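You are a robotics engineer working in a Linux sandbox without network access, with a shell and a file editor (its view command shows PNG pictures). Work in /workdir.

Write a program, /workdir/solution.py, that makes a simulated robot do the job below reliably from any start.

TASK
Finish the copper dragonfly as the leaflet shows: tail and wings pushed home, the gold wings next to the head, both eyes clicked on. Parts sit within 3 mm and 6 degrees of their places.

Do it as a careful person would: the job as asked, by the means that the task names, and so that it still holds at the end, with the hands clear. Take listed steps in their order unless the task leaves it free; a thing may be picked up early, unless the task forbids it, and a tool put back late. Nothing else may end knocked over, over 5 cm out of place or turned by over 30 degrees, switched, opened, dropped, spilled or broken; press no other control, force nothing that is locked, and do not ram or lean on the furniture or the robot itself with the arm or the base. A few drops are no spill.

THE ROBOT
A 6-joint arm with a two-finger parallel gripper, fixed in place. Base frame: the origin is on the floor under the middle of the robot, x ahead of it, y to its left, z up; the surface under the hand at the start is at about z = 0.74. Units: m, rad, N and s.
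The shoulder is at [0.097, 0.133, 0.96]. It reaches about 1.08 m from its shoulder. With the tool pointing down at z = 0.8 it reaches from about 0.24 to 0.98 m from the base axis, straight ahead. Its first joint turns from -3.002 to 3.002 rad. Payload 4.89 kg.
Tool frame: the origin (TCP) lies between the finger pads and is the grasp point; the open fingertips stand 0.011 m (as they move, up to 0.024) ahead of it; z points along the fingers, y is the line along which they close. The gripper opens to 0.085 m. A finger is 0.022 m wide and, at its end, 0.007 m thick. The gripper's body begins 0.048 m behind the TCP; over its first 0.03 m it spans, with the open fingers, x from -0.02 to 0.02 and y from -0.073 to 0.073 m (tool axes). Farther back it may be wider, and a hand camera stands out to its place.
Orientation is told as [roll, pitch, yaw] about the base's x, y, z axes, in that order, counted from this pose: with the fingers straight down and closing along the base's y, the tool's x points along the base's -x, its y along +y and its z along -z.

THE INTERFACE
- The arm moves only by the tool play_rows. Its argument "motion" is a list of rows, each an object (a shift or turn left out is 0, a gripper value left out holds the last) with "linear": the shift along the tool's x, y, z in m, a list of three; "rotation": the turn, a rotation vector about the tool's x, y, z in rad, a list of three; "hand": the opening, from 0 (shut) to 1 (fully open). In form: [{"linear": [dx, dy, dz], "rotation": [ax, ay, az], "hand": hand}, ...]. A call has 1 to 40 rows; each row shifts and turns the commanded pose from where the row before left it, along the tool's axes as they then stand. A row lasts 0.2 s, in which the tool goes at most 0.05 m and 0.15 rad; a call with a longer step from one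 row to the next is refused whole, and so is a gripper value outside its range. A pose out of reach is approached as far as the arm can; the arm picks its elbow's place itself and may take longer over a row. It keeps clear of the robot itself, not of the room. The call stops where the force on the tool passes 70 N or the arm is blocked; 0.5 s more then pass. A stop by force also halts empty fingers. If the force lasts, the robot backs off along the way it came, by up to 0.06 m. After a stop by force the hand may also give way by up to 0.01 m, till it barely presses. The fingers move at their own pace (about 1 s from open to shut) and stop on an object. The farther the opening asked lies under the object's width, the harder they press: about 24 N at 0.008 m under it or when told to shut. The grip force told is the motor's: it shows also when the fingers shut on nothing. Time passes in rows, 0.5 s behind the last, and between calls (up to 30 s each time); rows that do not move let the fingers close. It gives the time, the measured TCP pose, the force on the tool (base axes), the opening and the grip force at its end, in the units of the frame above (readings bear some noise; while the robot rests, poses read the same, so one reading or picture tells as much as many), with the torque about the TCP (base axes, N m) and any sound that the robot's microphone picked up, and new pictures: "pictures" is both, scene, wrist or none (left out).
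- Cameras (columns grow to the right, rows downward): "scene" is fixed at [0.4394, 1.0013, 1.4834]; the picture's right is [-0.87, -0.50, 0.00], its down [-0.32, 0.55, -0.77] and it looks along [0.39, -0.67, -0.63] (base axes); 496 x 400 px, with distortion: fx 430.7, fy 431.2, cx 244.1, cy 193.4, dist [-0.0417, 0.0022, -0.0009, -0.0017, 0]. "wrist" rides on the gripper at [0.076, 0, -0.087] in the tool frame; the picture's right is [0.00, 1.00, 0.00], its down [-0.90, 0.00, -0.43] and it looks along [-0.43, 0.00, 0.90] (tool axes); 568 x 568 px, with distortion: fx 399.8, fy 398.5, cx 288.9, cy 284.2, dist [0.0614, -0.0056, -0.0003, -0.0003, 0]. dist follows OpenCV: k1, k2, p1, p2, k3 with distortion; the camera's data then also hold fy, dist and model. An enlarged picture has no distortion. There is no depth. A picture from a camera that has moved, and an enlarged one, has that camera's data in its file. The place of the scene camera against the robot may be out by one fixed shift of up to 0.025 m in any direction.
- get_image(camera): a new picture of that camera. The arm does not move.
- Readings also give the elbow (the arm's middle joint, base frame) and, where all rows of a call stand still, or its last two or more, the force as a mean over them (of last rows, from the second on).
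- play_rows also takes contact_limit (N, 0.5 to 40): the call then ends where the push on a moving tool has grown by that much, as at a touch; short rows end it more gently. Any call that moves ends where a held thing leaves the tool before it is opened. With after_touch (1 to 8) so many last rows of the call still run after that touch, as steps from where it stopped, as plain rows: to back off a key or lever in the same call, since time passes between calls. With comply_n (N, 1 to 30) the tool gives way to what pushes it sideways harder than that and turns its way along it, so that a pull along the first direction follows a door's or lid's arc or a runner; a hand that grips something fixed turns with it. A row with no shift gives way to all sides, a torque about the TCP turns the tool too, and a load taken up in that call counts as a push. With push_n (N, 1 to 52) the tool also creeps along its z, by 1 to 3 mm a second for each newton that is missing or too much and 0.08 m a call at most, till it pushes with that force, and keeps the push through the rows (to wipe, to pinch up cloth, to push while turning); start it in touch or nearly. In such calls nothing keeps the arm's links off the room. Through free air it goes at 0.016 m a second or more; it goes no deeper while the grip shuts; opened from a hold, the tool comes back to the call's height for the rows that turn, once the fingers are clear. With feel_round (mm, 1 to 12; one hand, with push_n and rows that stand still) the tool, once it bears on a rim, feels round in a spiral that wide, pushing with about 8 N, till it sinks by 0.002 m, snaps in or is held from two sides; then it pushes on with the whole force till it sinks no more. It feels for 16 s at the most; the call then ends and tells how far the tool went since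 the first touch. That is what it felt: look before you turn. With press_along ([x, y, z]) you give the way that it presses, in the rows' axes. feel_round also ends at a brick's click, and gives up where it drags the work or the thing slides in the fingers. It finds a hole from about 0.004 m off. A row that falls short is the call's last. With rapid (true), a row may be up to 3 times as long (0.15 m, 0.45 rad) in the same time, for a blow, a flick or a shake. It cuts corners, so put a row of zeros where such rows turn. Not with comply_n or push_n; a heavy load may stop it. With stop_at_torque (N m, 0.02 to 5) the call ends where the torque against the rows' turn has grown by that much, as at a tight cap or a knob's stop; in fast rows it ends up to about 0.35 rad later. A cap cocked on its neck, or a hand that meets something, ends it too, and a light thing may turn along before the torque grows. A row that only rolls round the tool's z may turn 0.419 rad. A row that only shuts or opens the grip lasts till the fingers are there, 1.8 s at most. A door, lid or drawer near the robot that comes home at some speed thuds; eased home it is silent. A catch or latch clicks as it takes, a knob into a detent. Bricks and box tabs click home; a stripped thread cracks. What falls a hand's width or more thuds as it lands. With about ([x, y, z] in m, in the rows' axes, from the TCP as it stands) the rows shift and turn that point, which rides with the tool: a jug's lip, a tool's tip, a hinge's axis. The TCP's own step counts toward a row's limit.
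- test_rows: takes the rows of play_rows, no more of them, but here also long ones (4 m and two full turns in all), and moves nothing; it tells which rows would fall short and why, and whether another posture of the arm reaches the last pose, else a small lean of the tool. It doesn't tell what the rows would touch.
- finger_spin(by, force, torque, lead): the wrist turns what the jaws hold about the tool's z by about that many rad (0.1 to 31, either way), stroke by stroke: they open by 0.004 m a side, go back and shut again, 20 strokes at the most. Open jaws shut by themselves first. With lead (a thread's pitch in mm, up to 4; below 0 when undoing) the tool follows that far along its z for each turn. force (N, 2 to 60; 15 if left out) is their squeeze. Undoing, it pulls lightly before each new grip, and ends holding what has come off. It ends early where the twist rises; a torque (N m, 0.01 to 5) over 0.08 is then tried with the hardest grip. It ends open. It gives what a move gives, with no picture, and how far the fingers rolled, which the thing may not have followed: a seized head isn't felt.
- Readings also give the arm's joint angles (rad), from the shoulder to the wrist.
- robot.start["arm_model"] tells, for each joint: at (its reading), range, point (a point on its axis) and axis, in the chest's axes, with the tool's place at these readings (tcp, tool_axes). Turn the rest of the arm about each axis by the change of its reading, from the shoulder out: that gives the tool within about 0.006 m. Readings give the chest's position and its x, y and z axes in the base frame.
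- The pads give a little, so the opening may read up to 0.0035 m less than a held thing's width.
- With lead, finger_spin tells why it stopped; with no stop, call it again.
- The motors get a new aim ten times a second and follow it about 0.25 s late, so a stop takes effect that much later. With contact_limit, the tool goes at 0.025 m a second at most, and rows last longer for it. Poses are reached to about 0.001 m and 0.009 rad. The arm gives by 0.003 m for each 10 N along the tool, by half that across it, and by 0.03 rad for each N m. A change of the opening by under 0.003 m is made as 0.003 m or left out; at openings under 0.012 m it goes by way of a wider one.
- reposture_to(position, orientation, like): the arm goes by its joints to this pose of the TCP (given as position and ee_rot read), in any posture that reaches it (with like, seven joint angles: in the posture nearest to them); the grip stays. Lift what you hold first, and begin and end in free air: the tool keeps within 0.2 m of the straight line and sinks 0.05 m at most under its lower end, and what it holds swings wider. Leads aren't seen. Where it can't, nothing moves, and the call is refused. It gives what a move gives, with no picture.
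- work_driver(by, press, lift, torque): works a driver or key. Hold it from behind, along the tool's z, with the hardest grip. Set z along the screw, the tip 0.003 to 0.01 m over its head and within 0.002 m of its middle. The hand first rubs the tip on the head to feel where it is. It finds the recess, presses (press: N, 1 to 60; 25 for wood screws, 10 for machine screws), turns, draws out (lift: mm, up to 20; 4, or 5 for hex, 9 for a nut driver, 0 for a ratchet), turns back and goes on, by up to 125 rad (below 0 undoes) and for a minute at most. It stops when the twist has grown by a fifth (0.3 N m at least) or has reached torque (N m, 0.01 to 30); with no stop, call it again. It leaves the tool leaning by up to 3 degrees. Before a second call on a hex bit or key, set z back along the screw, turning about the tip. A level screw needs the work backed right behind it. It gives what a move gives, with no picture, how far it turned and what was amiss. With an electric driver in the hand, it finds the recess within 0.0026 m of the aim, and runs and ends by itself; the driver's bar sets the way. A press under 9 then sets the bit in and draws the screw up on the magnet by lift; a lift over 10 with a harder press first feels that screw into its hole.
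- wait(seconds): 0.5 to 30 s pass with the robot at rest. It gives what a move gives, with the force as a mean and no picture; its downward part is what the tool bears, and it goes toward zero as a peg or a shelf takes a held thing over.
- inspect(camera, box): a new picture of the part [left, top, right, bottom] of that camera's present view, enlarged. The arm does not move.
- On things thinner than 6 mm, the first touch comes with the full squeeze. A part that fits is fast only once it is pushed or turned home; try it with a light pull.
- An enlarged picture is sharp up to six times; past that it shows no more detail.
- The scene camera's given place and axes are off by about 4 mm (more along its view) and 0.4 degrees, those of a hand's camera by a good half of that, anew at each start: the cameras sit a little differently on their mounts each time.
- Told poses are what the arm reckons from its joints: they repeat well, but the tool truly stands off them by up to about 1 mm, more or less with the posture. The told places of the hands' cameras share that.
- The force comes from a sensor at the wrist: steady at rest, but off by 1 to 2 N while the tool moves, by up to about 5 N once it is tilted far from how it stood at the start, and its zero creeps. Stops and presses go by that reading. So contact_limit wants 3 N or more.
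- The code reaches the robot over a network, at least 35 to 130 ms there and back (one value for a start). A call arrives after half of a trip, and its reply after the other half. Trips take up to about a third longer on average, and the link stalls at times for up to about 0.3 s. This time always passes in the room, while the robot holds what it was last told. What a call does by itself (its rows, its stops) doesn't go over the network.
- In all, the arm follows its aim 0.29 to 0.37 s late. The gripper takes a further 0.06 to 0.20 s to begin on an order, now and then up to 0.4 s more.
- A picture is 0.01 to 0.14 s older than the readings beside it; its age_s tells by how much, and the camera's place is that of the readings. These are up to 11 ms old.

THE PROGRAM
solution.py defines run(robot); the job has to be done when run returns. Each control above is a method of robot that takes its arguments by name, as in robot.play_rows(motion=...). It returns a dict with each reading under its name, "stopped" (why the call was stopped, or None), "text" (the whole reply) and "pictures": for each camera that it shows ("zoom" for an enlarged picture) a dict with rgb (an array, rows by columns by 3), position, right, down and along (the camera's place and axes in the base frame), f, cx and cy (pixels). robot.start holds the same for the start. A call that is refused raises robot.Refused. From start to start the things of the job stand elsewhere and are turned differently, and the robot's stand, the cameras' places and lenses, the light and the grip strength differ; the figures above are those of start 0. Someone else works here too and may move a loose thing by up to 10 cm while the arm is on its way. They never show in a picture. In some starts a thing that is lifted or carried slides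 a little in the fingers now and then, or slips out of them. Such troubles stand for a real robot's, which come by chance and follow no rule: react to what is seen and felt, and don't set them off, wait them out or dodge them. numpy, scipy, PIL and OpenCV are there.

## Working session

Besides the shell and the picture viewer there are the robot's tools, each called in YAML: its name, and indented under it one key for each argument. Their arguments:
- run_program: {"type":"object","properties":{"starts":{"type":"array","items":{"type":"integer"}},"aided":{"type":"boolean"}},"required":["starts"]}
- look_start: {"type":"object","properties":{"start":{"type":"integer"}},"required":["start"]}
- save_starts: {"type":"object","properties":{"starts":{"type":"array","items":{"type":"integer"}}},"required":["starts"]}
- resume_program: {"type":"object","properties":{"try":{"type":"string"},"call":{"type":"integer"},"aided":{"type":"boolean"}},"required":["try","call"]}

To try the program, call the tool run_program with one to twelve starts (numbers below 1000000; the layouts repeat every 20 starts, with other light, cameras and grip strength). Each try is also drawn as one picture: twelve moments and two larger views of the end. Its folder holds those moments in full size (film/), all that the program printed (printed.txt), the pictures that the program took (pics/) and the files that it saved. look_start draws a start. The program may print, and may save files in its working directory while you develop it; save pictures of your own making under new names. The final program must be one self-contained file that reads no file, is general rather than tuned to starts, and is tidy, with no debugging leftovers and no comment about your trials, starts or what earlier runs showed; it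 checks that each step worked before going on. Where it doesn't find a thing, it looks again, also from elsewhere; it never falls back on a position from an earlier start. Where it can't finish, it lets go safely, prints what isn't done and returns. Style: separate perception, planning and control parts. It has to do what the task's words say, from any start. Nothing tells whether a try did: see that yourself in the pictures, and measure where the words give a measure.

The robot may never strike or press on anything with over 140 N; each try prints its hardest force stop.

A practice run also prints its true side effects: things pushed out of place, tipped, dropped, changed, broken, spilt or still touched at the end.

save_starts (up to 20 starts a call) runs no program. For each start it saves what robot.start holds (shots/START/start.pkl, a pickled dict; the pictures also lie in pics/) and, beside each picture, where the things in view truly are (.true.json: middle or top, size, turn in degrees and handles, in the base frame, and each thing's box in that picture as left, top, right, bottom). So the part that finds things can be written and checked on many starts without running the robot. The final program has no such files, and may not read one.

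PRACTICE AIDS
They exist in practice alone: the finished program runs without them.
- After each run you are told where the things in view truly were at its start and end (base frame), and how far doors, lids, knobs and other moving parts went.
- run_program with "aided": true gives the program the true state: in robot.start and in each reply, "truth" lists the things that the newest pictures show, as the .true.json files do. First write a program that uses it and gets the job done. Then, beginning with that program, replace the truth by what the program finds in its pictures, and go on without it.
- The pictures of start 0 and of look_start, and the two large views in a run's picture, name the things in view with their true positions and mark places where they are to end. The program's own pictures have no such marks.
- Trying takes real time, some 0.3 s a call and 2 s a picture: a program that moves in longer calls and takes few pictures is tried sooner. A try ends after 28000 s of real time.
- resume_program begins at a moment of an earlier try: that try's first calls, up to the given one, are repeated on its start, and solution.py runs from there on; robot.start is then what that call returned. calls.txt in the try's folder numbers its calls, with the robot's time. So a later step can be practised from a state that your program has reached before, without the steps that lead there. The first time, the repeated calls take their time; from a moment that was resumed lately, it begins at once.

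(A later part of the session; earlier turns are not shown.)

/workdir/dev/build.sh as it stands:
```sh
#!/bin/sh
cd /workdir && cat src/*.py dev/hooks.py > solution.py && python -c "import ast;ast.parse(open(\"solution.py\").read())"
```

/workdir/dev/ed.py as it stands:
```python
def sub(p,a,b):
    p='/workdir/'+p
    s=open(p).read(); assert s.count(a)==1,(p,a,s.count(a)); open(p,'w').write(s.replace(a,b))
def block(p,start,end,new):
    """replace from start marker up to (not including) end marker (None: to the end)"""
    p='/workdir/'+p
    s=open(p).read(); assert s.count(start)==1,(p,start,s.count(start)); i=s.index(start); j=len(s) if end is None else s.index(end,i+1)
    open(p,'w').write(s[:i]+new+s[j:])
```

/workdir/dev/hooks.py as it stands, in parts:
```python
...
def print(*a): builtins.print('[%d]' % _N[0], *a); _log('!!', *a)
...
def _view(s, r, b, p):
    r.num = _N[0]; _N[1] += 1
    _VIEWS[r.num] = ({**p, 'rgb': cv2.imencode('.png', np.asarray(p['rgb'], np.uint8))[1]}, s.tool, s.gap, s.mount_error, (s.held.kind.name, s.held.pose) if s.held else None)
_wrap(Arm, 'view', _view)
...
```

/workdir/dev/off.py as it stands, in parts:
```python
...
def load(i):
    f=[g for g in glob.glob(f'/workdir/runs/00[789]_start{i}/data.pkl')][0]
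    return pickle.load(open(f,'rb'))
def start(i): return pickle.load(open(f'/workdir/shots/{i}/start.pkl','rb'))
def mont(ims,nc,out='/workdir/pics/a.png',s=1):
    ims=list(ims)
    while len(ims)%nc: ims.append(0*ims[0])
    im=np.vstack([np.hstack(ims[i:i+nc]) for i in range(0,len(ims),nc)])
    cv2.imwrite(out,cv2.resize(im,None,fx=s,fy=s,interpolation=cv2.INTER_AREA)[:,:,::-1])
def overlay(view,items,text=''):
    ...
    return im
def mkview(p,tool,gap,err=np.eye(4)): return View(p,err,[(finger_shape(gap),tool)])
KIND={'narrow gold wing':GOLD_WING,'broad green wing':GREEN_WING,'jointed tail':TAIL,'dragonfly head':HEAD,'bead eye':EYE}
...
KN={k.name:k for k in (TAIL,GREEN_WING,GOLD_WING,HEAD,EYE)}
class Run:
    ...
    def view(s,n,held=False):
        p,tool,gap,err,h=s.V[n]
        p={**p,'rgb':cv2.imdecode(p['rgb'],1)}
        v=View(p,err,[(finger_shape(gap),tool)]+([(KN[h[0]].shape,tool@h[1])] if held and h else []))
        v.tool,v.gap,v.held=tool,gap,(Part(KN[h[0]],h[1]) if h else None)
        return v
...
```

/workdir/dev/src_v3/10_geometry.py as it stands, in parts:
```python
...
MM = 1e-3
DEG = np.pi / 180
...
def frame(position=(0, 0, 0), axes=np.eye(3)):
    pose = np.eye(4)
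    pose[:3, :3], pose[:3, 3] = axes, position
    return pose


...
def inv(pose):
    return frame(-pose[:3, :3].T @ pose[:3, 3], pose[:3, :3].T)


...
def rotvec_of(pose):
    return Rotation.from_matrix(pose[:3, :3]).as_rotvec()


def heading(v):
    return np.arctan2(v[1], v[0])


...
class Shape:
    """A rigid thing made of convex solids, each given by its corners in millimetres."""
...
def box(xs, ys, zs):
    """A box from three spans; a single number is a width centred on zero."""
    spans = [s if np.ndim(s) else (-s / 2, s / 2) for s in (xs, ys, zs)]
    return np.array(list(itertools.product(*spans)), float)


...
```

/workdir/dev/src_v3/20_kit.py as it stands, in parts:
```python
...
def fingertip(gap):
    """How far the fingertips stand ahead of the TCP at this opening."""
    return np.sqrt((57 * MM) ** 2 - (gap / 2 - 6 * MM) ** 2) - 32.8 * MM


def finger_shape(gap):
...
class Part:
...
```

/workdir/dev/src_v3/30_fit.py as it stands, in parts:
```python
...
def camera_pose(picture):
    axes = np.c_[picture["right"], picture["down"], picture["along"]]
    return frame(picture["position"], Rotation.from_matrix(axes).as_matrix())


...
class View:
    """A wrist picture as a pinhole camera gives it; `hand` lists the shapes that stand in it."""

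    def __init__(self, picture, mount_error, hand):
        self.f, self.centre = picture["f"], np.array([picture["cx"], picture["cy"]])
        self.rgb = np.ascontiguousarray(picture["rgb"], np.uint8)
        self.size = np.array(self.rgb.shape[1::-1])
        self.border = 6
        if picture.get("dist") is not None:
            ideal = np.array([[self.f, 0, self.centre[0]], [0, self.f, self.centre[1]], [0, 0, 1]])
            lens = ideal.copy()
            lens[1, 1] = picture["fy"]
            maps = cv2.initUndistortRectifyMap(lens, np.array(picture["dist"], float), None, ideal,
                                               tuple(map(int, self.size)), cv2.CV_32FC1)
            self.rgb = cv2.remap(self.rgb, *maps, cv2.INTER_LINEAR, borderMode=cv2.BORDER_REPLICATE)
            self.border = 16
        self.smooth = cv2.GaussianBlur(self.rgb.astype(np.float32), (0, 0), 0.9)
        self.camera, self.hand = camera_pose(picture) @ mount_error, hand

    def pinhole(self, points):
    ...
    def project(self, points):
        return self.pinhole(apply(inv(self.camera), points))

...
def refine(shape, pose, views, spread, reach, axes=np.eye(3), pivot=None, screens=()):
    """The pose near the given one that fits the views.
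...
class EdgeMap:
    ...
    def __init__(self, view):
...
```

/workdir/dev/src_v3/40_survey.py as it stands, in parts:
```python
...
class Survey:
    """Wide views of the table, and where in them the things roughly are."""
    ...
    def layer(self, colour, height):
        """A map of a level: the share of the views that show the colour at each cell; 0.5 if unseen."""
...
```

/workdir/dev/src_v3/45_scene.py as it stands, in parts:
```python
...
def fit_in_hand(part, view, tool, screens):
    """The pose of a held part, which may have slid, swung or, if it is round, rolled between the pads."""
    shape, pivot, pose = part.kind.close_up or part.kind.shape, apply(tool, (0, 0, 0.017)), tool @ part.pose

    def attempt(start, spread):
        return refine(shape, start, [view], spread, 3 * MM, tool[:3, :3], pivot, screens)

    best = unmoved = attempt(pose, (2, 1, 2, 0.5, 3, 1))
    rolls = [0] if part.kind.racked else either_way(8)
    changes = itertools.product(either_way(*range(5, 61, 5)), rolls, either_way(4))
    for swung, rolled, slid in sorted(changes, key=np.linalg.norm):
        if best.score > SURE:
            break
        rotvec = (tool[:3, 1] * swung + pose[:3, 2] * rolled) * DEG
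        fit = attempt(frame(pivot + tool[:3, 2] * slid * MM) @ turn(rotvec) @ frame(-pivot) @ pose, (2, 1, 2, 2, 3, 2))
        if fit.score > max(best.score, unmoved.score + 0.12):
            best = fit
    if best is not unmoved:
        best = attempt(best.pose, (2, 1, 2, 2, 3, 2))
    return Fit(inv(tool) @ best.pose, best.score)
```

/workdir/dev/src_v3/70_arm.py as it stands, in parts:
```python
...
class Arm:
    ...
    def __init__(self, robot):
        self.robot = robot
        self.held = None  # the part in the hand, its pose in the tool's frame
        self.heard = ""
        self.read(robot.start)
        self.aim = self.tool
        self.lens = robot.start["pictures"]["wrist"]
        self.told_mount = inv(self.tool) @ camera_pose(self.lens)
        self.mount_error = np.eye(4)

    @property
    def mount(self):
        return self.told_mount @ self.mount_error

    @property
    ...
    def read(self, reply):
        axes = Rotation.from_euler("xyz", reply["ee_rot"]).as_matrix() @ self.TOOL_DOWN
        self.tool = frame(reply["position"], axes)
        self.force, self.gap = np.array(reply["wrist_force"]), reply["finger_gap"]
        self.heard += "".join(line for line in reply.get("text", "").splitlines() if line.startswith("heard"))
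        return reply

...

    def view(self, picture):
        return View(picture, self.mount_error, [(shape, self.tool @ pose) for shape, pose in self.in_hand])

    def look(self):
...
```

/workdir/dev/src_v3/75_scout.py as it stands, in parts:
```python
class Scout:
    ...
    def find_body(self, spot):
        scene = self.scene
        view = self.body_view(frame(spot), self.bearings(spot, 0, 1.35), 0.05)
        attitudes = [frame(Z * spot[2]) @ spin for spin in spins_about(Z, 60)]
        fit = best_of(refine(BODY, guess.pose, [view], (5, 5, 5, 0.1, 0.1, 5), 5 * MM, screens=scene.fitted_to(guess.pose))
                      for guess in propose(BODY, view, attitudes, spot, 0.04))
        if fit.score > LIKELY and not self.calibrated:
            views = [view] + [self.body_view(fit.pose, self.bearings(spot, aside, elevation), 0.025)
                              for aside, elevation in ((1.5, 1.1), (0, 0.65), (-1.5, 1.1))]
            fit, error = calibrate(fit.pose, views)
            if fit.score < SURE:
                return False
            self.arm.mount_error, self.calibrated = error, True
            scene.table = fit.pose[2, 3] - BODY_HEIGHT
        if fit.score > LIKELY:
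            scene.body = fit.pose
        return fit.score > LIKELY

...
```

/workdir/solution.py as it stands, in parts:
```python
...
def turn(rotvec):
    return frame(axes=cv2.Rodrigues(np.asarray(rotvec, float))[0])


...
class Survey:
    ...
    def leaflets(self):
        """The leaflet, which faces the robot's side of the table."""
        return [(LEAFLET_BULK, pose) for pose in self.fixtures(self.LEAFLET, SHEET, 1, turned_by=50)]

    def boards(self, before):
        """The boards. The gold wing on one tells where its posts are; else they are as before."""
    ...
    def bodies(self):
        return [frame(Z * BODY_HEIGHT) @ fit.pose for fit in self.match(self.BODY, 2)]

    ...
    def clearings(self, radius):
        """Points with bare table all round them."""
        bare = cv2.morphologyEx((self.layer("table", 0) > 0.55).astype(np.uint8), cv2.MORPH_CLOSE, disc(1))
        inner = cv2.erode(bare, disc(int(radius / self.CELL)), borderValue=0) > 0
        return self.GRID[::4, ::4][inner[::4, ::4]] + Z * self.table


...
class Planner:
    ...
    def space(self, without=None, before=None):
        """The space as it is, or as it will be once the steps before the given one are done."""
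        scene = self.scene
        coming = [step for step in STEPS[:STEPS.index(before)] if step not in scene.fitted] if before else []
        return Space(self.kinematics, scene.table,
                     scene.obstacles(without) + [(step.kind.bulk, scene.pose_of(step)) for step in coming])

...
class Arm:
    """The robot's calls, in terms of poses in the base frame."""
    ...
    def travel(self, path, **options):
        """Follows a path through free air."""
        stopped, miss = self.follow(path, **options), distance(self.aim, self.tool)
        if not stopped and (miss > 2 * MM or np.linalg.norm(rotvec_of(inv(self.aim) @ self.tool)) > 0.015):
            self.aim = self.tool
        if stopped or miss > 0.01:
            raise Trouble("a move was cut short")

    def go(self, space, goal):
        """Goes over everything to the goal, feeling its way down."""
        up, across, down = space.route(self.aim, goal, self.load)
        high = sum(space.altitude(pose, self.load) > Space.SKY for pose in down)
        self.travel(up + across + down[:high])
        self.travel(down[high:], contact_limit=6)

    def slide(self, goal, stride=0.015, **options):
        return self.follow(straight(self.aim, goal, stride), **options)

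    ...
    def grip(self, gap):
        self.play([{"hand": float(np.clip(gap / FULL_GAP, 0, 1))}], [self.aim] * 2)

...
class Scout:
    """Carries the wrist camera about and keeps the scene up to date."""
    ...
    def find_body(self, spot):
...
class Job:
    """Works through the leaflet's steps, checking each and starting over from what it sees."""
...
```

View /workdir/pics/a.png

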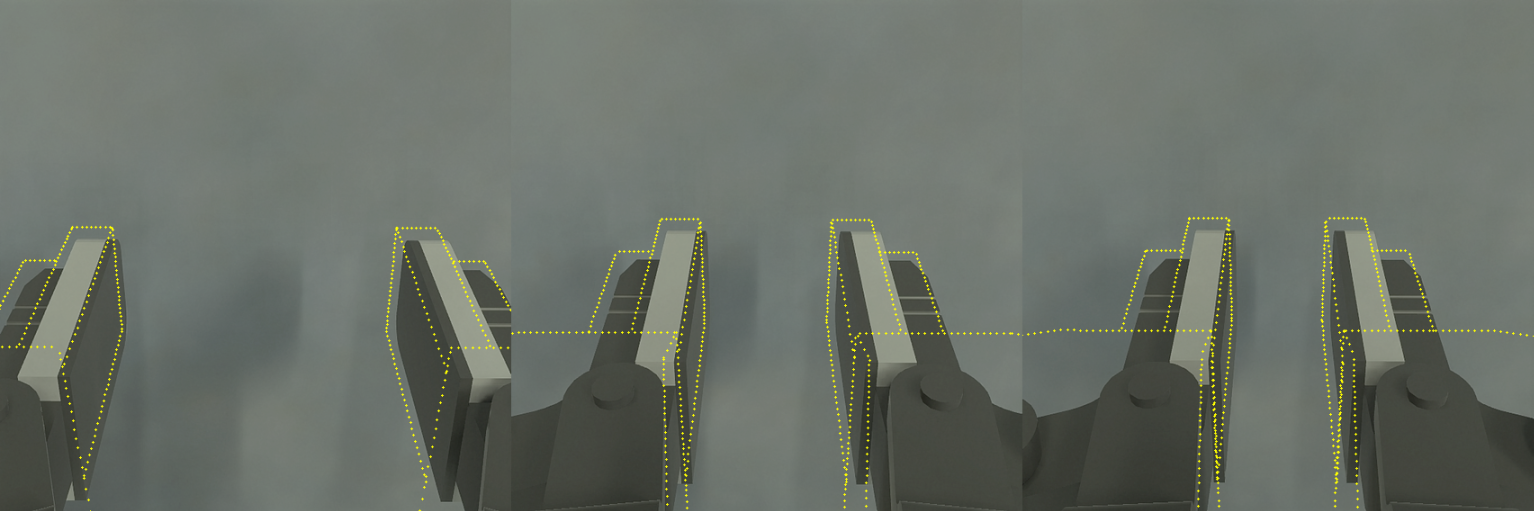

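```bash
cd /workdir && cat > dev/t13.py <<'EOF'
exec(open('/workdir/dev/off.py').read())
import os
def pads(gap):
    half,tip=gap/2/MM,fingertip(gap)/MM
    return Shape([box(22,(s*(half+a),s*(half+b)),(tip-37.5,tip)) for s in (1,-1) for a,b in ((0,2),(2,7.5))])
for d in sorted(glob.glob('/workdir/runs/02[01]_start*')):
    name=os.path.basename(d)
    if not os.path.exists(d+'/views.pkl'): continue
    R=Run(name); out=[]
    ys=[]
    for f in R.F:
        if f[0]=='th' and f[1]=='eye' and f[5]>0.8:
            v=R.view(f[2][0]); ys.append((inv(v.tool)@f[4])[1,3]/MM)
    err=R.V[max(R.V)][3]
    p,tool=R.V[max(R.V)][:2]
    print(name,'mount err',err[:3,3]/MM,rotvec_of(err)*1e3,'told',(inv(tool)@camera_pose(p))[:3,3]/MM,'eye y',np.round(np.median(ys),2) if ys else None)
EOF
python dev/t13.py
```

```text
020_start1 mount err [0.34 2.45 3.38] [-3.13  4.05 -1.11] told [ 74.85   1.17 -87.53] eye y None
020_start11 mount err [ 0.35 -0.79 -0.1 ] [ 2.34  1.88 -0.37] told [ 74.52   0.18 -86.99] eye y 0.83
020_start12 mount err [1.16 1.25 3.62] [ 3.02 -3.73  0.54] told [ 74.86   0.57 -87.58] eye y None
020_start15 mount err [ 1.94  0.34 -1.13] [-1.14  5.46  1.37] told [ 76.56   0.15 -87.78] eye y None
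020_start16 mount err [-0.34 -1.3  -3.58] [ 1.26  1.74 -1.72] told [ 74.94  -0.81 -87.35] eye y 0.27
020_start17 mount err [ 0.69 -1.82 -2.21] [ 3.07 -0.63  0.6 ] told [ 76.04  -0.76 -87.33] eye y None
020_start18 mount err [-0.71 -0.13 -2.91] [-1.84 -0.23 -2.19] told [ 75.09  -1.07 -87.3 ] eye y -0.36
020_start19 mount err [ 2.11 -1.37  3.31] [-3.23  3.96  1.59] told [ 75.33   0.73 -87.18] eye y 0.86
020_start2 mount err [-1.23 -0.35 -3.79] [ 4.09 -2.53  0.11] told [ 75.83   0.35 -87.96] eye y -0.44
020_start3 mount err [-1.4   0.55  0.85] [ 5.52 -2.1  -5.52] told [ 75.72  -1.4  -87.6 ] eye y -0.02
020_start6 mount err [ 0.73 -1.79 -0.12] [3.5  0.01 1.33] told [ 76.15  -0.17 -88.09] eye y -0.96
020_start8 mount err [0.99 0.2  2.38] [1.67 1.75 0.27] told [ 75.06  -1.09 -87.08] eye y 0.62
021_start1 mount err [0.37 2.48 3.32] [-3.29  3.82 -0.91] told [ 74.34   0.31 -86.87] eye y -1.1
021_start10 mount err [ 2.87  2.22 -3.86] [-0.21 -0.79  1.89] told [ 76.03   0.42 -87.95] eye y -0.81
021_start12 mount err [1.13 1.22 3.7 ] [ 2.99 -3.57  0.16] told [ 74.94   0.76 -87.64] eye y None
021_start13 mount err [ 0.54 -0.06  2.79] [-0.28 -2.95 -1.19] told [ 74.14  -0.48 -86.49] eye y -0.72
021_start14 mount err [-0.31  0.13 -4.34] [ 1.96 -1.6  -1.39] told [ 75.8   -0.61 -86.96] eye y 0.26
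021_start15 mount err [ 1.81  0.44 -1.36] [-1.54  6.01  0.79] told [ 75.92  -0.96 -87.57] eye y 0.15
021_start17 mount err [ 0.87 -1.62 -2.51] [ 2.63 -0.68  0.48] told [ 75.26  -0.97 -87.5 ] eye y -0.48
021_start9 mount err [-2.42 -1.08  0.9 ] [-2.71  2.51 -0.96] told [ 76.25  -0.59 -87.84] eye y 0.9
```

```bash
cd /workdir && cat > dev/t14.py <<'EOF'
exec(open('/workdir/dev/off.py').read())
R=Run('020_start3')
for n in sorted(R.V)[::3]:
    p,tool=R.V[n][:2]; m=inv(tool)@camera_pose(p)
    print(n,'zoom' if p.get('dist') is None else 'wide',m[:3,3]/MM,rotvec_of(m)/DEG,'base',tool[:3,:3]@(m[:3,3]/MM-(75.6,0,-87.3)),'yaw %.0f'%(heading(-tool[:3,0])/DEG),tool[:3,3].round(2))
s=start(3); print(s.keys()); print({k:v for k,v in s['pictures']['wrist'].items() if k!='rgb'}, s['position'])
print({k:v for k,v in p.items() if k!='rgb'})
EOF
python dev/t14.py
```

```text
3 wide [ 76.61   0.46 -87.97] [-20.19 -19.89  88.5 ] base [-0.86  0.7   0.68] yaw -14 [ 0.59 -0.15  1.23]
9 wide [ 75.67   1.15 -87.73] [-20.01 -20.14  88.38] base [-0.82  0.82  0.41] yaw 37 [0.62 0.47 1.21]
15 zoom [ 76.04   1.02 -87.12] [-20.08 -20.1   88.41] base [-0.65  0.9  -0.16] yaw 12 [0.74 0.16 0.99]
21 zoom [ 76.8   -0.33 -87.66] [-19.98 -19.97  88.38] base [-0.67  1.11  0.08] yaw -74 [0.71 0.15 0.99]
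27 zoom [ 76.05   0.99 -88.07] [-19.96 -20.02  88.44] base [-0.31  1.03  0.78] yaw -7 [ 0.8  -0.09  1.  ]
33 zoom [ 74.6    0.65 -86.87] [-19.94 -20.14  88.45] base [-0.48  1.17 -0.02] yaw 81 [0.6  0.35 0.99]
39 zoom [ 75.71   1.52 -87.87] [-19.97 -20.12  88.41] base [-1.07  1.08  0.58] yaw 41 [0.54 0.47 1.  ]
45 zoom [ 74.71   0.72 -87.14] [-19.95 -20.01  88.43] base [-0.44  1.05  0.19] yaw 74 [0.67 0.29 0.97]
51 zoom [ 75.66   1.12 -87.72] [-20.03 -19.99  88.47] base [-0.43  1.03  0.43] yaw 20 [0.58 0.22 0.99]
57 wide [ 76.49   0.95 -87.42] [-20.11 -20.08  88.42] base [-0.88  0.95  0.19] yaw -0 [ 0.52 -0.    1.24]
63 wide [ 75.48   1.81 -87.94] [-19.95 -20.2   88.45] base [-0.89  1.58  0.65] yaw 29 [0.63 0.35 1.21]
69 zoom [ 76.07   0.9  -87.47] [-19.98 -20.13  88.36] base [-0.66  0.77  0.18] yaw 14 [0.56 0.14 0.99]
77 zoom [ 76.92  -0.35 -87.34] [-20.04 -19.9   88.47] base [-0.54  1.26  0.03] yaw -81 [ 0.87 -0.05  0.82]
86 zoom [ 75.1   -1.21 -86.67] [-19.87 -19.9   88.31] base [-0.73  1.24  0.2 ] yaw -168 [0.69 0.16 1.01]
99 zoom [ 76.08   0.82 -87.14] [-20.04 -20.06  88.41] base [-0.39  0.87 -0.14] yaw -6 [ 0.79 -0.08  1.01]
116 wide [ 76.43   1.04 -88.23] [-20.11 -20.03  88.45] base [-0.55  1.21  0.93] yaw -14 [ 0.59 -0.15  1.24]
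122 wide [ 75.15   1.21 -87.52] [-19.97 -20.17  88.39] base [-0.41  1.2   0.31] yaw 37 [0.62 0.47 1.21]
128 zoom [ 75.97   1.43 -87.18] [-20.05 -20.    88.48] base [-0.65  1.32 -0.12] yaw 12 [0.73 0.16 0.99]
134 zoom [ 75.61   1.02 -87.48] [-20.1  -19.93  88.43] base [-0.21  0.99  0.18] yaw 12 [0.74 0.16 0.99]
147 zoom [ 76.79  -0.56 -87.79] [-20.01 -19.91  88.42] base [-0.75  1.15  0.29] yaw -81 [ 0.79 -0.03  0.83]
155 zoom [ 74.42   0.04 -86.79] [-19.91 -20.07  88.38] base [-0.6   1.13  0.1 ] yaw 116 [0.67 0.21 0.93]
170 zoom [ 74.79   0.72 -87.3 ] [-19.98 -20.17  88.45] base [-0.54  0.94 -0.01] yaw 78 [0.61 0.39 0.82]
181 zoom [ 76.61  -0.71 -87.65] [-20.02 -19.95  88.4 ] base [-0.65  1.11  0.01] yaw -94 [0.71 0.16 0.99]
196 zoom [ 76.27   1.59 -87.16] [-19.91 -20.06  88.48] base [-0.42  1.67 -0.12] yaw -9 [ 0.71 -0.1   1.01]
212 zoom [ 76.5   -0.39 -87.15] [-19.96 -19.87  88.43] base [-0.39  0.9   0.13] yaw -90 [0.78 0.07 0.96]
226 zoom [ 76.17   1.6  -87.89] [-19.99 -20.25  88.37] base [-0.87  1.45  0.61] yaw 12 [0.74 0.16 0.99]
240 zoom [ 74.61   0.45 -87.69] [-20.05 -20.08  88.46] base [-0.24  1.06  0.38] yaw 78 [0.52 0.41 0.82]
247 zoom [ 76.51   0.01 -88.11] [-19.98 -19.96  88.48] base [-0.42  1.07  0.4 ] yaw -68 [0.74 0.09 0.92]
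262 zoom [ 75.21  -0.72 -87.65] [-19.92 -20.02  88.43] base [-0.23  0.79  0.35] yaw 168 [0.69 0.37 0.82]
273 zoom [ 76.07   1.28 -87.86] [-20.04 -20.01  88.36] base [-0.72  1.17  0.53] yaw 11 [0.74 0.16 0.99]
287 zoom [ 75.91   1.15 -87.28] [-20.   -19.98  88.45] base [-0.67  0.98 -0.02] yaw 19 [0.58 0.21 0.98]
298 zoom [ 74.64   0.1  -87.58] [-19.84 -20.12  88.46] base [-0.54  0.81  0.27] yaw 117 [0.7  0.18 0.99]
312 zoom [ 75.99  -1.28 -87.17] [-19.93 -20.1   88.44] base [-0.67  1.11 -0.35] yaw -139 [0.75 0.18 0.98]
322 wide [ 76.44   0.94 -87.44] [-20.03 -20.01  88.39] base [-0.57  1.12  0.13] yaw -15 [ 0.59 -0.15  1.24]
328 wide [ 75.65   1.19 -86.8 ] [-20.04 -20.1   88.42] base [-0.68  0.98 -0.5 ] yaw 37 [0.62 0.47 1.21]
334 zoom [ 76.14   0.95 -87.47] [-20.02 -20.05  88.43] base [-0.72  0.82  0.18] yaw 12 [0.73 0.16 0.99]
340 zoom [ 76.31   1.03 -87.5 ] [-20.16 -20.12  88.42] base [-0.9   0.86  0.22] yaw 12 [0.74 0.16 0.99]
348 zoom [ 75.34   1.47 -87.68] [-19.95 -20.1   88.41] base [-0.88  1.21  0.37] yaw 46 [0.48 0.18 0.8 ]
359 zoom [ 74.91   0.62 -87.7 ] [-19.93 -20.13  88.46] base [-0.56  0.73  0.4 ] yaw 86 [0.71 0.18 0.99]
373 zoom [ 75.95   1.23 -87.82] [-19.99 -19.99  88.54] base [-0.58  1.13  0.53] yaw 12 [0.74 0.16 0.99]
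384 zoom [ 75.72  -1.4  -87.6 ] [-19.96 -19.97  88.39] base [-0.71  1.24  0.15] yaw -139 [0.75 0.18 0.98]
dict_keys(['stopped', 'text', 'time', 'position', 'ee_rot', 'wrist_force', 'wrist_torque', 'finger_gap', 'grasp_force', 'joint angles', 'elbow', 'chest position', 'chest axes', 'pictures', 'arm_model'])
{'position': array([ 0.48, -0.2 ,  1.12]), 'right': array([0., 1., 0.]), 'down': array([ 0.9 , -0.  ,  0.43]), 'along': array([ 0.43,  0.  , -0.9 ]), 'f': 399.8, 'cx': 288.9, 'cy': 284.2, 'fy': 398.5, 'dist': array([ 0.06, -0.01, -0.  , -0.  ,  0.  ]), 'model': 'radial', 'age_s': 0.021} [0.5538, -0.2014, 1.037]
{'position': array([0.83, 0.26, 1.  ]), 'right': array([ 0.66, -0.75,  0.01]), 'down': array([-0.33, -0.28,  0.9 ]), 'along': array([-0.68, -0.59, -0.43]), 'f': 896.4, 'cx': 275.8, 'cy': 490.1, 'age_s': 0.034}
```

```bash
cd /workdir && cat > dev/t13.py <<'EOF'
exec(open('/workdir/dev/off.py').read())
import os
def pads(gap):
    half,tip=gap/2/MM,fingertip(gap)/MM
    return Shape([box(22,(s*(half+a),s*(half+b)),(tip-37.5,tip)) for s in (1,-1) for a,b in ((0,2),(2,7.5))])
ims=[]
for d in sorted(glob.glob('/workdir/runs/02[01]_start*'))[4:16]:
    name=os.path.basename(d)
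    R=Run(name); A=[];B=[]
    for n,(p,tool,gap,err,h) in R.V.items():
        A.append(np.c_[tool[:3,:3],np.eye(3)]); B.append(p['position']-tool[:3,3])
    x,res=np.linalg.lstsq(np.vstack(A),np.concatenate(B)/MM,rcond=None)[:2]
    out=[]
    for f in [f for f in R.F if f[0]=='tp'][1::2][:5]:
        v=R.view(f[2][0]); v.hand=[]; v.camera=frame(-x[3:]*MM)@v.camera
        fit=refine(pads(v.gap),v.tool@frame(-X*2*MM),[v],(2,2,1,.1,.1,.1),3*MM,v.tool[:3,:3])
        if fit.score>0.6: out.append((inv(v.tool)@fit.pose)[:3,3]/MM); im=overlay(v,[(pads(v.gap),fit.pose)],name)
    ims.append(im)
    ys=[(inv(R.V[f[2][0]][1])@frame(-x[3:]*MM)@f[4])[1,3]/MM for f in R.F if f[0]=='th' and f[1]=='eye' and f[5]>0.75]
    print(name,'m',x[:3],'b',x[3:],'rms %.2f'%np.sqrt(res[0]/3/len(A)),'pads',len(out),np.mean(out,0),np.std(out,0),'eye y %.2f %.2f'%(np.mean(ys),np.std(ys)) if ys else '')
mont(ims[:3],3,s=0.8)
EOF
python dev/t13.py 2>&1 | grep -v Warn; python - <<'EOF'
import pickle
d=pickle.load(open('/workdir/runs/006_start0/pad100.pkl','rb')); print(d.keys()); print(d['rep'])
EOF
```

```text
  return _methods._mean(a, axis=axis, dtype=dtype,
  ret = ret.dtype.type(ret / rcount)
  ret = _var(a, axis=axis, dtype=dtype, out=out, ddof=ddof,
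  arrmean = um.true_divide(arrmean, div, out=arrmean,
  ret = ret.dtype.type(ret / rcount)
020_start16 m [ 75.67   0.03 -86.95] b [-0.05  0.9   0.42] rms 0.22 pads 1 [-2.12  0.22  0.27] [0. 0. 0.] eye y 0.10 0.19
020_start17 m [ 75.73  -0.02 -86.99] b [-0.14 -0.82  0.38] rms 0.19 pads 1 [ 0.14 -0.29  0.56] [0. 0. 0.] 
020_start18 m [ 75.69   0.03 -87.03] b [-0.63 -1.19  0.56] rms 0.18 pads 0 nan nan eye y 0.12 0.09
020_start19 m [ 75.71  -0.04 -87.02] b [-0.8   0.54  0.43] rms 0.19 pads 1 [-2.5  -0.31  0.34] [0. 0. 0.] eye y 0.17 0.27
020_start2 m [ 75.71  -0.   -87.  ] b [-0.37 -0.79  0.37] rms 0.19 pads 1 [-2.7   0.36 -0.21] [0. 0. 0.] eye y 0.21 0.14
020_start3 m [ 75.67   0.01 -87.13] b [-0.55  1.06  0.38] rms 0.22 pads 0 nan nan eye y 0.08 0.23
020_start6 m [ 75.66  -0.02 -87.19] b [-0.03 -1.08  0.29] rms 0.20 pads 1 [-2.38  0.39 -0.23] [0. 0. 0.] eye y 0.01 0.14
020_start8 m [ 75.72   0.   -87.03] b [-0.81  0.73  0.46] rms 0.19 pads 1 [-0.18 -0.11  0.27] [0. 0. 0.] eye y -0.02 0.20
021_start1 m [ 75.69   0.02 -87.02] b [ 0.69 -1.    0.49] rms 0.21 pads 1 [ 0.3  -0.04 -0.32] [0. 0. 0.] eye y -0.21 0.22
021_start10 m [ 75.7    0.01 -87.04] b [-0.13 -0.88  0.35] rms 0.18 pads 2 [-2.3  -0.08 -0.03] [0.31 0.23 0.37] eye y -0.18 0.27
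021_start12 m [ 75.7   -0.02 -87.07] b [0.76 1.04 0.5 ] rms 0.24 pads 0 nan nan 
021_start13 m [ 75.65  -0.05 -87.02] b [ 1.33 -0.04  0.56] rms 0.22 pads 0 nan nan eye y 0.09 0.19
dict_keys(['rep', 'p', 'R'])
{'stopped': None, 'text': '1.39 times; it has an f, cx and cy of its own', '1.39 times; it has an f, cx and cy of its own': '', 'truth': [{'name': 'dragonfly body', 'centre': [0.787, 0.286, 0.817], 'size': [0.15, 0.12, 0.155], 'yaw': -178.0, 'tilt': 0, 'foot_top_z': [0.74, 0.895]}, {'name': 'narrow gold wing', 'centre': [0.734, 0.567, 0.774], 'size': [0.15, 0.031, 0.009], 'yaw': 71.0, 'tilt': 0, 'foot_top_z': [0.769, 0.778]}, {'name': 'narrow gold wing', 'centre': [0.74, -0.013, 0.774], 'size': [0.15, 0.031, 0.009], 'yaw': -55.0, 'tilt': 0, 'foot_top_z': [0.769, 0.778]}, {'name': 'broad green wing', 'centre': [0.812, 0.532, 0.774], 'size': [0.135, 0.041, 0.009], 'yaw': 71.0, 'tilt': 0, 'foot_top_z': [0.769, 0.778]}, {'name': 'broad green wing', 'centre': [0.806, 0.042, 0.774], 'size': [0.135, 0.041, 0.009], 'yaw': -55.0, 'tilt': 0, 'foot_top_z': [0.769, 0.778]}, {'name': 'jointed tail', 'centre': [0.877, 0.088, 0.774], 'size': [0.14, 0.015, 0.015], 'yaw': -55.0, 'tilt': 0, 'foot_top_z': [0.766, 0.781]}, {'name': 'dragonfly head', 'centre': [0.874, 0.38, 0.754], 'size': [0.05, 0.024, 0.029], 'yaw': -180.0, 'tilt': 0, 'foot_top_z': [0.74, 0.769]}, {'name': 'bead eye', 'centre': [0.684, 0.275, 0.748], 'size': [0.017, 0.017, 0.016], 'yaw': 151.0, 'tilt': 0, 'foot_top_z': [0.74, 0.756]}, {'name': 'bead eye', 'centre': [0.651, 0.22, 0.748], 'size': [0.017, 0.017, 0.016], 'yaw': 22.0, 'tilt': 0, 'foot_top_z': [0.74, 0.756]}, {'name': 'head board', 'centre': [0.81, 0.535, 0.756], 'size': [0.17, 0.235, 0.033], 'yaw': -109.0, 'tilt': 0, 'foot_top_z': [0.74, 0.773]}], 'pictures':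 {'zoom': {'position': array([0.5439, 0.4012, 1.0878]), 'right': array([8.0e-04, 1.0e+00, 1.9e-03]), 'down': array([ 0.9028, -0.0016,  0.4299]), 'along': array([ 0.4299,  0.0014, -0.9028]), 'f': 556.5, 'cx': 285.6, 'cy': 190.0, 'age_s': 0.022, 'rgb': array([[[111, 111,  85],
        [114, 114,  87],
        [115, 115,  88],
        ...,
        [117,  87,  68],
        [113,  83,  64],
        [113,  83,  65]],

       [[114, 115,  87],
        [114, 115,  88],
        [115, 115,  88],
        ...,
        [112,  77,  60],
        [113,  79,  61],
        [121,  87,  69]],

       [[113, 115,  87],
        [113, 116,  88],
        [113, 115,  87],
        ...,
        [ 93,  56,  39],
        [ 98,  60,  43],
        [103,  66,  48]],

       ...,

       [[ 49,  52,  44],
        [ 48,  51,  44],
        [ 49,  51,  43],
        ...,
        [ 57,  60,  49],
        [ 56,  59,  49],
        [ 56,  59,  48]],

       [[ 49,  52,  44],
        [ 50,  53,  45],
        [ 49,  51,  44],
        ...,
        [ 56,  59,  49],
        [ 56,  59,  49],
        [ 56,  59,  48]],

       [[ 49,  52,  43],
        [ 49,  53,  44],
        [ 48,  51,  43],
        ...,
        [ 56,  59,  48],
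        [ 57,  59,  50],
        [ 56,  59,  50]]], shape=(568, 568, 3), dtype=uint8)}}}
```

View /workdir/pics/a.png

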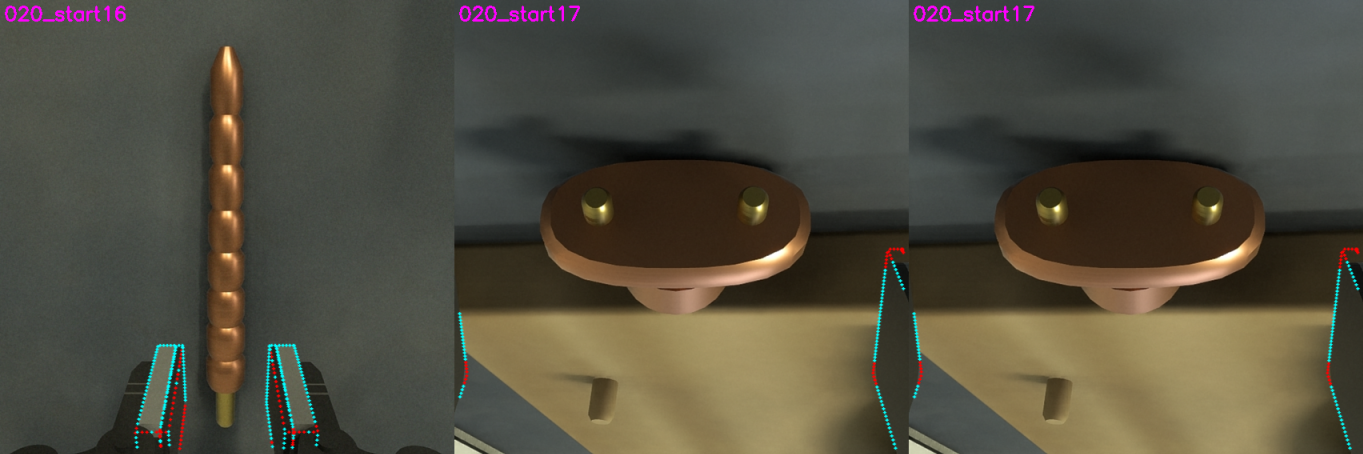

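```bash
cd /workdir && cat > dev/e9.py <<'EOF'


def run(robot):
    job = Job(robot); arm = job.arm; sc = job.scene
    survey = job.scout.survey(Scout.ROUNDS[0][:3])
    sc.clearings = survey.clearings(0.06); sc.leaflets, sc.boards = survey.leaflets(), survey.boards([])
    any(job.scout.find_body(p[:3, 3]) for p in survey.bodies())
    spot = np.array([0.75, -0.27, 0.74])
    gap = 0.017
    arm.grip(gap)
    for yaw in (0, 90):
      for lean in (35, -35, 15, -15):
        A = turn(Z * yaw * DEG) @ frame(axes=Arm.TOOL_DOWN) @ turn(Y * lean * DEG)
        h = fingertip(gap) * np.cos(lean * DEG) + 0.011 * abs(np.sin(lean * DEG))
        tool = frame(spot + Z * (h + 0.008)) @ A
        try: arm.go(job.planner.space(), tool)
        except Trouble as t: print(t); continue
        st = arm.slide(frame(-Z * 0.02) @ tool, 0.5 * MM, contact_limit=3)
        print(yaw, 'lean', lean, 'low corner x %+d' % -np.sign(A[2, 0]), st, 'tcp over table - model %.1f' % ((arm.tool[2, 3] - 0.74 - h) / MM))
        arm.travel([frame(Z * 0.02) @ tool])
    for k in range(4):
        r = robot.wait(seconds=0.5); print(r['position'], r['ee_rot'])
    print(arm.tool[:3, 3])
EOF
cat src/*.py dev/e9.py > solution.py
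```

```text
(no output)
```

run_program:
  starts: [0]
  aided: true

```text
start 0: the program ran to its end; ended at 203 s after 51 calls; force stops 0; side effects: none; picture: runs/024_start0/film.png
truly, at the start (base frame, m): dragonfly body middle [0.787, 0.286, 0.817], turned -178.0 degrees; narrow gold wing middle [0.734, 0.567, 0.774], turned 71.0 degrees; narrow gold wing middle [0.74, -0.013, 0.774], turned -55.0 degrees; broad green wing middle [0.812, 0.532, 0.774], turned 71.0 degrees; broad green wing middle [0.806, 0.042, 0.774], turned -55.0 degrees; jointed tail middle [0.877, 0.088, 0.774], turned -55.0 degrees; dragonfly head middle [0.874, 0.38, 0.754], turned -180.0 degrees; bead eye middle [0.684, 0.275, 0.748], turned 151.0 degrees; bead eye middle [0.651, 0.22, 0.748], turned 22.0 degrees; tail board middle [0.805, 0.038, 0.757], turned -55.0 degrees
truly, at the end (base frame, m): dragonfly body middle [0.787, 0.286, 0.817], turned -178.0 degrees; narrow gold wing middle [0.734, 0.567, 0.774], turned 71.0 degrees; narrow gold wing middle [0.74, -0.013, 0.774], turned -55.0 degrees; broad green wing middle [0.812, 0.532, 0.774], turned 71.0 degrees; broad green wing middle [0.806, 0.042, 0.774], turned -55.0 degrees; jointed tail middle [0.877, 0.088, 0.774], turned -55.0 degrees; dragonfly head middle [0.874, 0.38, 0.754], turned -180.0 degrees; bead eye middle [0.684, 0.275, 0.748], turned 151.0 degrees; bead eye middle [0.651, 0.22, 0.748], turned 22.0 degrees; tail board middle [0.805, 0.038, 0.757], turned -55.0 degrees
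0 lean 35 low corner x -1 True tcp over table - model -0.2
0 lean -35 low corner x +1 True tcp over table - model -0.2
0 lean 15 low corner x -1 True tcp over table - model -0.3
0 lean -15 low corner x +1 True tcp over table - model -0.2
90 lean 35 low corner x -1 True tcp over table - model -0.2
90 lean -35 low corner x +1 True tcp over table - model -0.3
90 lean 15 low corner x -1 True tcp over table - model -0.3
90 lean -15 low corner x +1 True tcp over table - model -0.1
[0.7502, -0.2695, 0.7937] [0.002, -0.262, 1.569]
[0.7502, -0.2695, 0.7937] [0.002, -0.262, 1.569]
[0.7502, -0.2695, 0.7937] [0.002, -0.262, 1.569]
[0.7502, -0.2695, 0.7937] [0.002, -0.262, 1.569]
[ 0.7501 -0.2695  0.7937]
```

```bash
cd /workdir && python - <<'EOF'
exec(open('dev/ed.py').read())
sub('src/30_fit.py','''    def __init__(self, picture, mount_error, hand):''','''    def __init__(self, picture, camera, tool, in_hand):''')
sub('src/30_fit.py','''"""A wrist picture as a pinhole camera gives it; `hand` lists the shapes that stand in it."""''','''"""A wrist picture as a pinhole camera gives it; `in_hand` lists the shapes that ride with the tool."""''')
sub('src/30_fit.py','''        self.camera, self.hand = camera_pose(picture) @ mount_error, hand
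''','''        self.camera, self.tool = camera, tool
        self.hand = [(shape, tool @ pose) for shape, pose in in_hand]
''')
sub('src/70_arm.py','''        self.told_mount = inv(self.tool) @ camera_pose(self.lens)
        self.mount_error = np.eye(4)

    @property
    def mount(self):
        return self.told_mount @ self.mount_error
''','''        self.mount = inv(self.tool) @ camera_pose(self.lens)
        self.mount_error, self.camera_shift = np.eye(4), np.eye(4)
''')
sub('src/70_arm.py','''    def view(self, picture):
        return View(picture, self.mount_error, [(shape, self.tool @ pose) for shape, pose in self.in_hand])
''','''    def adjust_camera(self, mount_error, views):
        """Allows for the error in the mounting, and for a fixed shift between the told places of camera and tool."""
        cameras = [view.camera @ mount_error for view in views]
        terms = np.vstack([np.c_[view.tool[:3, :3], -np.eye(3)] for view in views])
        offsets = np.concatenate([(camera - view.tool)[:3, 3] for camera, view in zip(cameras, views)])
        self.mount_error, self.camera_shift = mount_error, frame(np.linalg.lstsq(terms, offsets, rcond=None)[0][3:])
        self.mount = inv(views[0].tool) @ self.camera_shift @ cameras[0]

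    def view(self, picture):
        return View(picture, self.camera_shift @ camera_pose(picture) @ self.mount_error, self.tool, self.in_hand)
''')
sub('src/75_scout.py','''            self.arm.mount_error, self.calibrated = error, True
            scene.table''','''            self.arm.adjust_camera(error, views)
            fit.pose, self.calibrated = self.arm.camera_shift @ fit.pose, True
            scene.table''')
sub('dev/off.py','''def mkview(p,tool,gap,err=np.eye(4)): return View(p,err,[(finger_shape(gap),tool)])''','''def mkview(p,tool,gap,err=np.eye(4)): return View(p,camera_pose(p)@err,tool,[(finger_shape(gap),np.eye(4))])''')
sub('dev/off.py','''        v=View(p,err,[(finger_shape(gap),tool)]+([(KN[h[0]].shape,tool@h[1])] if held and h else []))''','''        v=View(p,p.get('shift',np.eye(4))@camera_pose(p)@err,tool,[(finger_shape(gap),np.eye(4))]+([(KN[h[0]].shape,h[1])] if held and h else []))''')
sub('dev/hooks.py','''({**p, 'rgb':''','''({**p, 'shift': s.camera_shift, 'rgb':''')
EOF
cat > dev/t13.py <<'EOF'
exec(open('/workdir/dev/off.py').read())
import os
S={k:[] for k in KN}
for d in sorted(glob.glob('/workdir/runs/02[01]_start*')):
    name=os.path.basename(d)
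    R=Run(name)
    def solve(ns):
        A=[np.c_[R.V[n][1][:3,:3],np.eye(3)] for n in ns]; B=[R.V[n][0]['position']-R.V[n][1][:3,3] for n in ns]
        return np.linalg.lstsq(np.vstack(A),np.concatenate(B)/MM,rcond=None)[0]
    x=solve(list(R.V)); x4=solve(sorted(R.V)[6:10])
    print(name,x4[3:]-x[3:])
    for f in R.F:
        if f[0]=='th' and f[1] in('eye',) and f[5]>0.5:
            v=R.view(f[2][0]); v.camera=frame(-x[3:]*MM)@v.camera
            fit=fit_in_hand(Part(KN[f[1]],inv(v.tool)@frame(-x[3:]*MM)@f[4]),v,v.tool,[])
            S[f[1]].append((fit.score,name,f[2][0]))
for k in S:
    if S[k]: print(k,np.percentile([s[0] for s in S[k]],[0,5,25,50,75,100]),sorted(S[k])[:8])
EOF
python dev/t13.py
```

```text
020_start1 [0.14 0.21 0.38]
020_start11 [0.16 0.21 0.05]
020_start12 [-0.23  0.05  0.17]
020_start15 [-0.    0.15  0.02]
020_start16 [-0.09 -0.17  0.34]
020_start17 [ 0.16  0.01 -0.28]
020_start18 [-0.14  0.03  0.05]
020_start19 [0.07 0.17 0.31]
020_start2 [ 0.06 -0.06 -0.24]
020_start3 [ 0.   -0.03 -0.14]
020_start6 [-0.04 -0.11  0.64]
020_start8 [-0.02  0.09  0.56]
021_start1 [0.04 0.15 0.45]
021_start10 [-0.11 -0.04  0.54]
021_start12 [-0.17  0.17 -0.04]
021_start13 [-0.15 -0.08  0.01]
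021_start14 [-0.13  0.24  0.14]
021_start15 [-0.    0.17 -0.23]
021_start17 [ 0.08 -0.02 -0.11]
021_start9 [0.03 0.09 0.23]
eye [0.73 0.78 0.93 0.96 0.99 1.  ] [(0.7297297297297297, '020_start8', 358), (0.7671232876712328, '020_start8', 364), (0.7763157894736842, '020_start8', 324), (0.7831325301204819, '020_start19', 360), (0.7837837837837838, '021_start13', 334), (0.7837837837837838, '021_start13', 339), (0.8082191780821918, '020_start3', 369), (0.8205128205128205, '020_start19', 369)]
```

```bash
cd /workdir && python - <<'EOF'
exec(open('dev/ed.py').read())
sub('src/45_scene.py','unmoved.score + 0.12)','unmoved.score + 0.1 + 0.004 * abs(swung))')
EOF
cat > dev/t15.py <<'EOF'
exec(open('/workdir/dev/off.py').read())
ims=[]
for name in ('020_start2','021_start12','020_start19','021_start9'):
    R=Run(name); views=[R.view(n) for n in sorted(R.V)[:6]]
    s=Survey(views,0.74)
    acc=0;cnt=0
    for v,o in zip(views,s.open):
        px=v.project(s.GRID+Z*.74).astype(np.float32); w=cv2.remap(o.astype(np.float32),px,None,1)
        acc=acc+cv2.remap(v.rgb,px,None,1)*w[...,None]; cnt=cnt+w
    ims.append((acc/(cnt[...,None]+1e-3)).astype(np.uint8)[::-1,::-1])
    ims.append(np.dstack([(s.layer('table',0)*255).astype(np.uint8)]*3)[::-1,::-1])
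mont(ims,4,s=1)
EOF
python dev/t15.py
```

```text
(no output)
```

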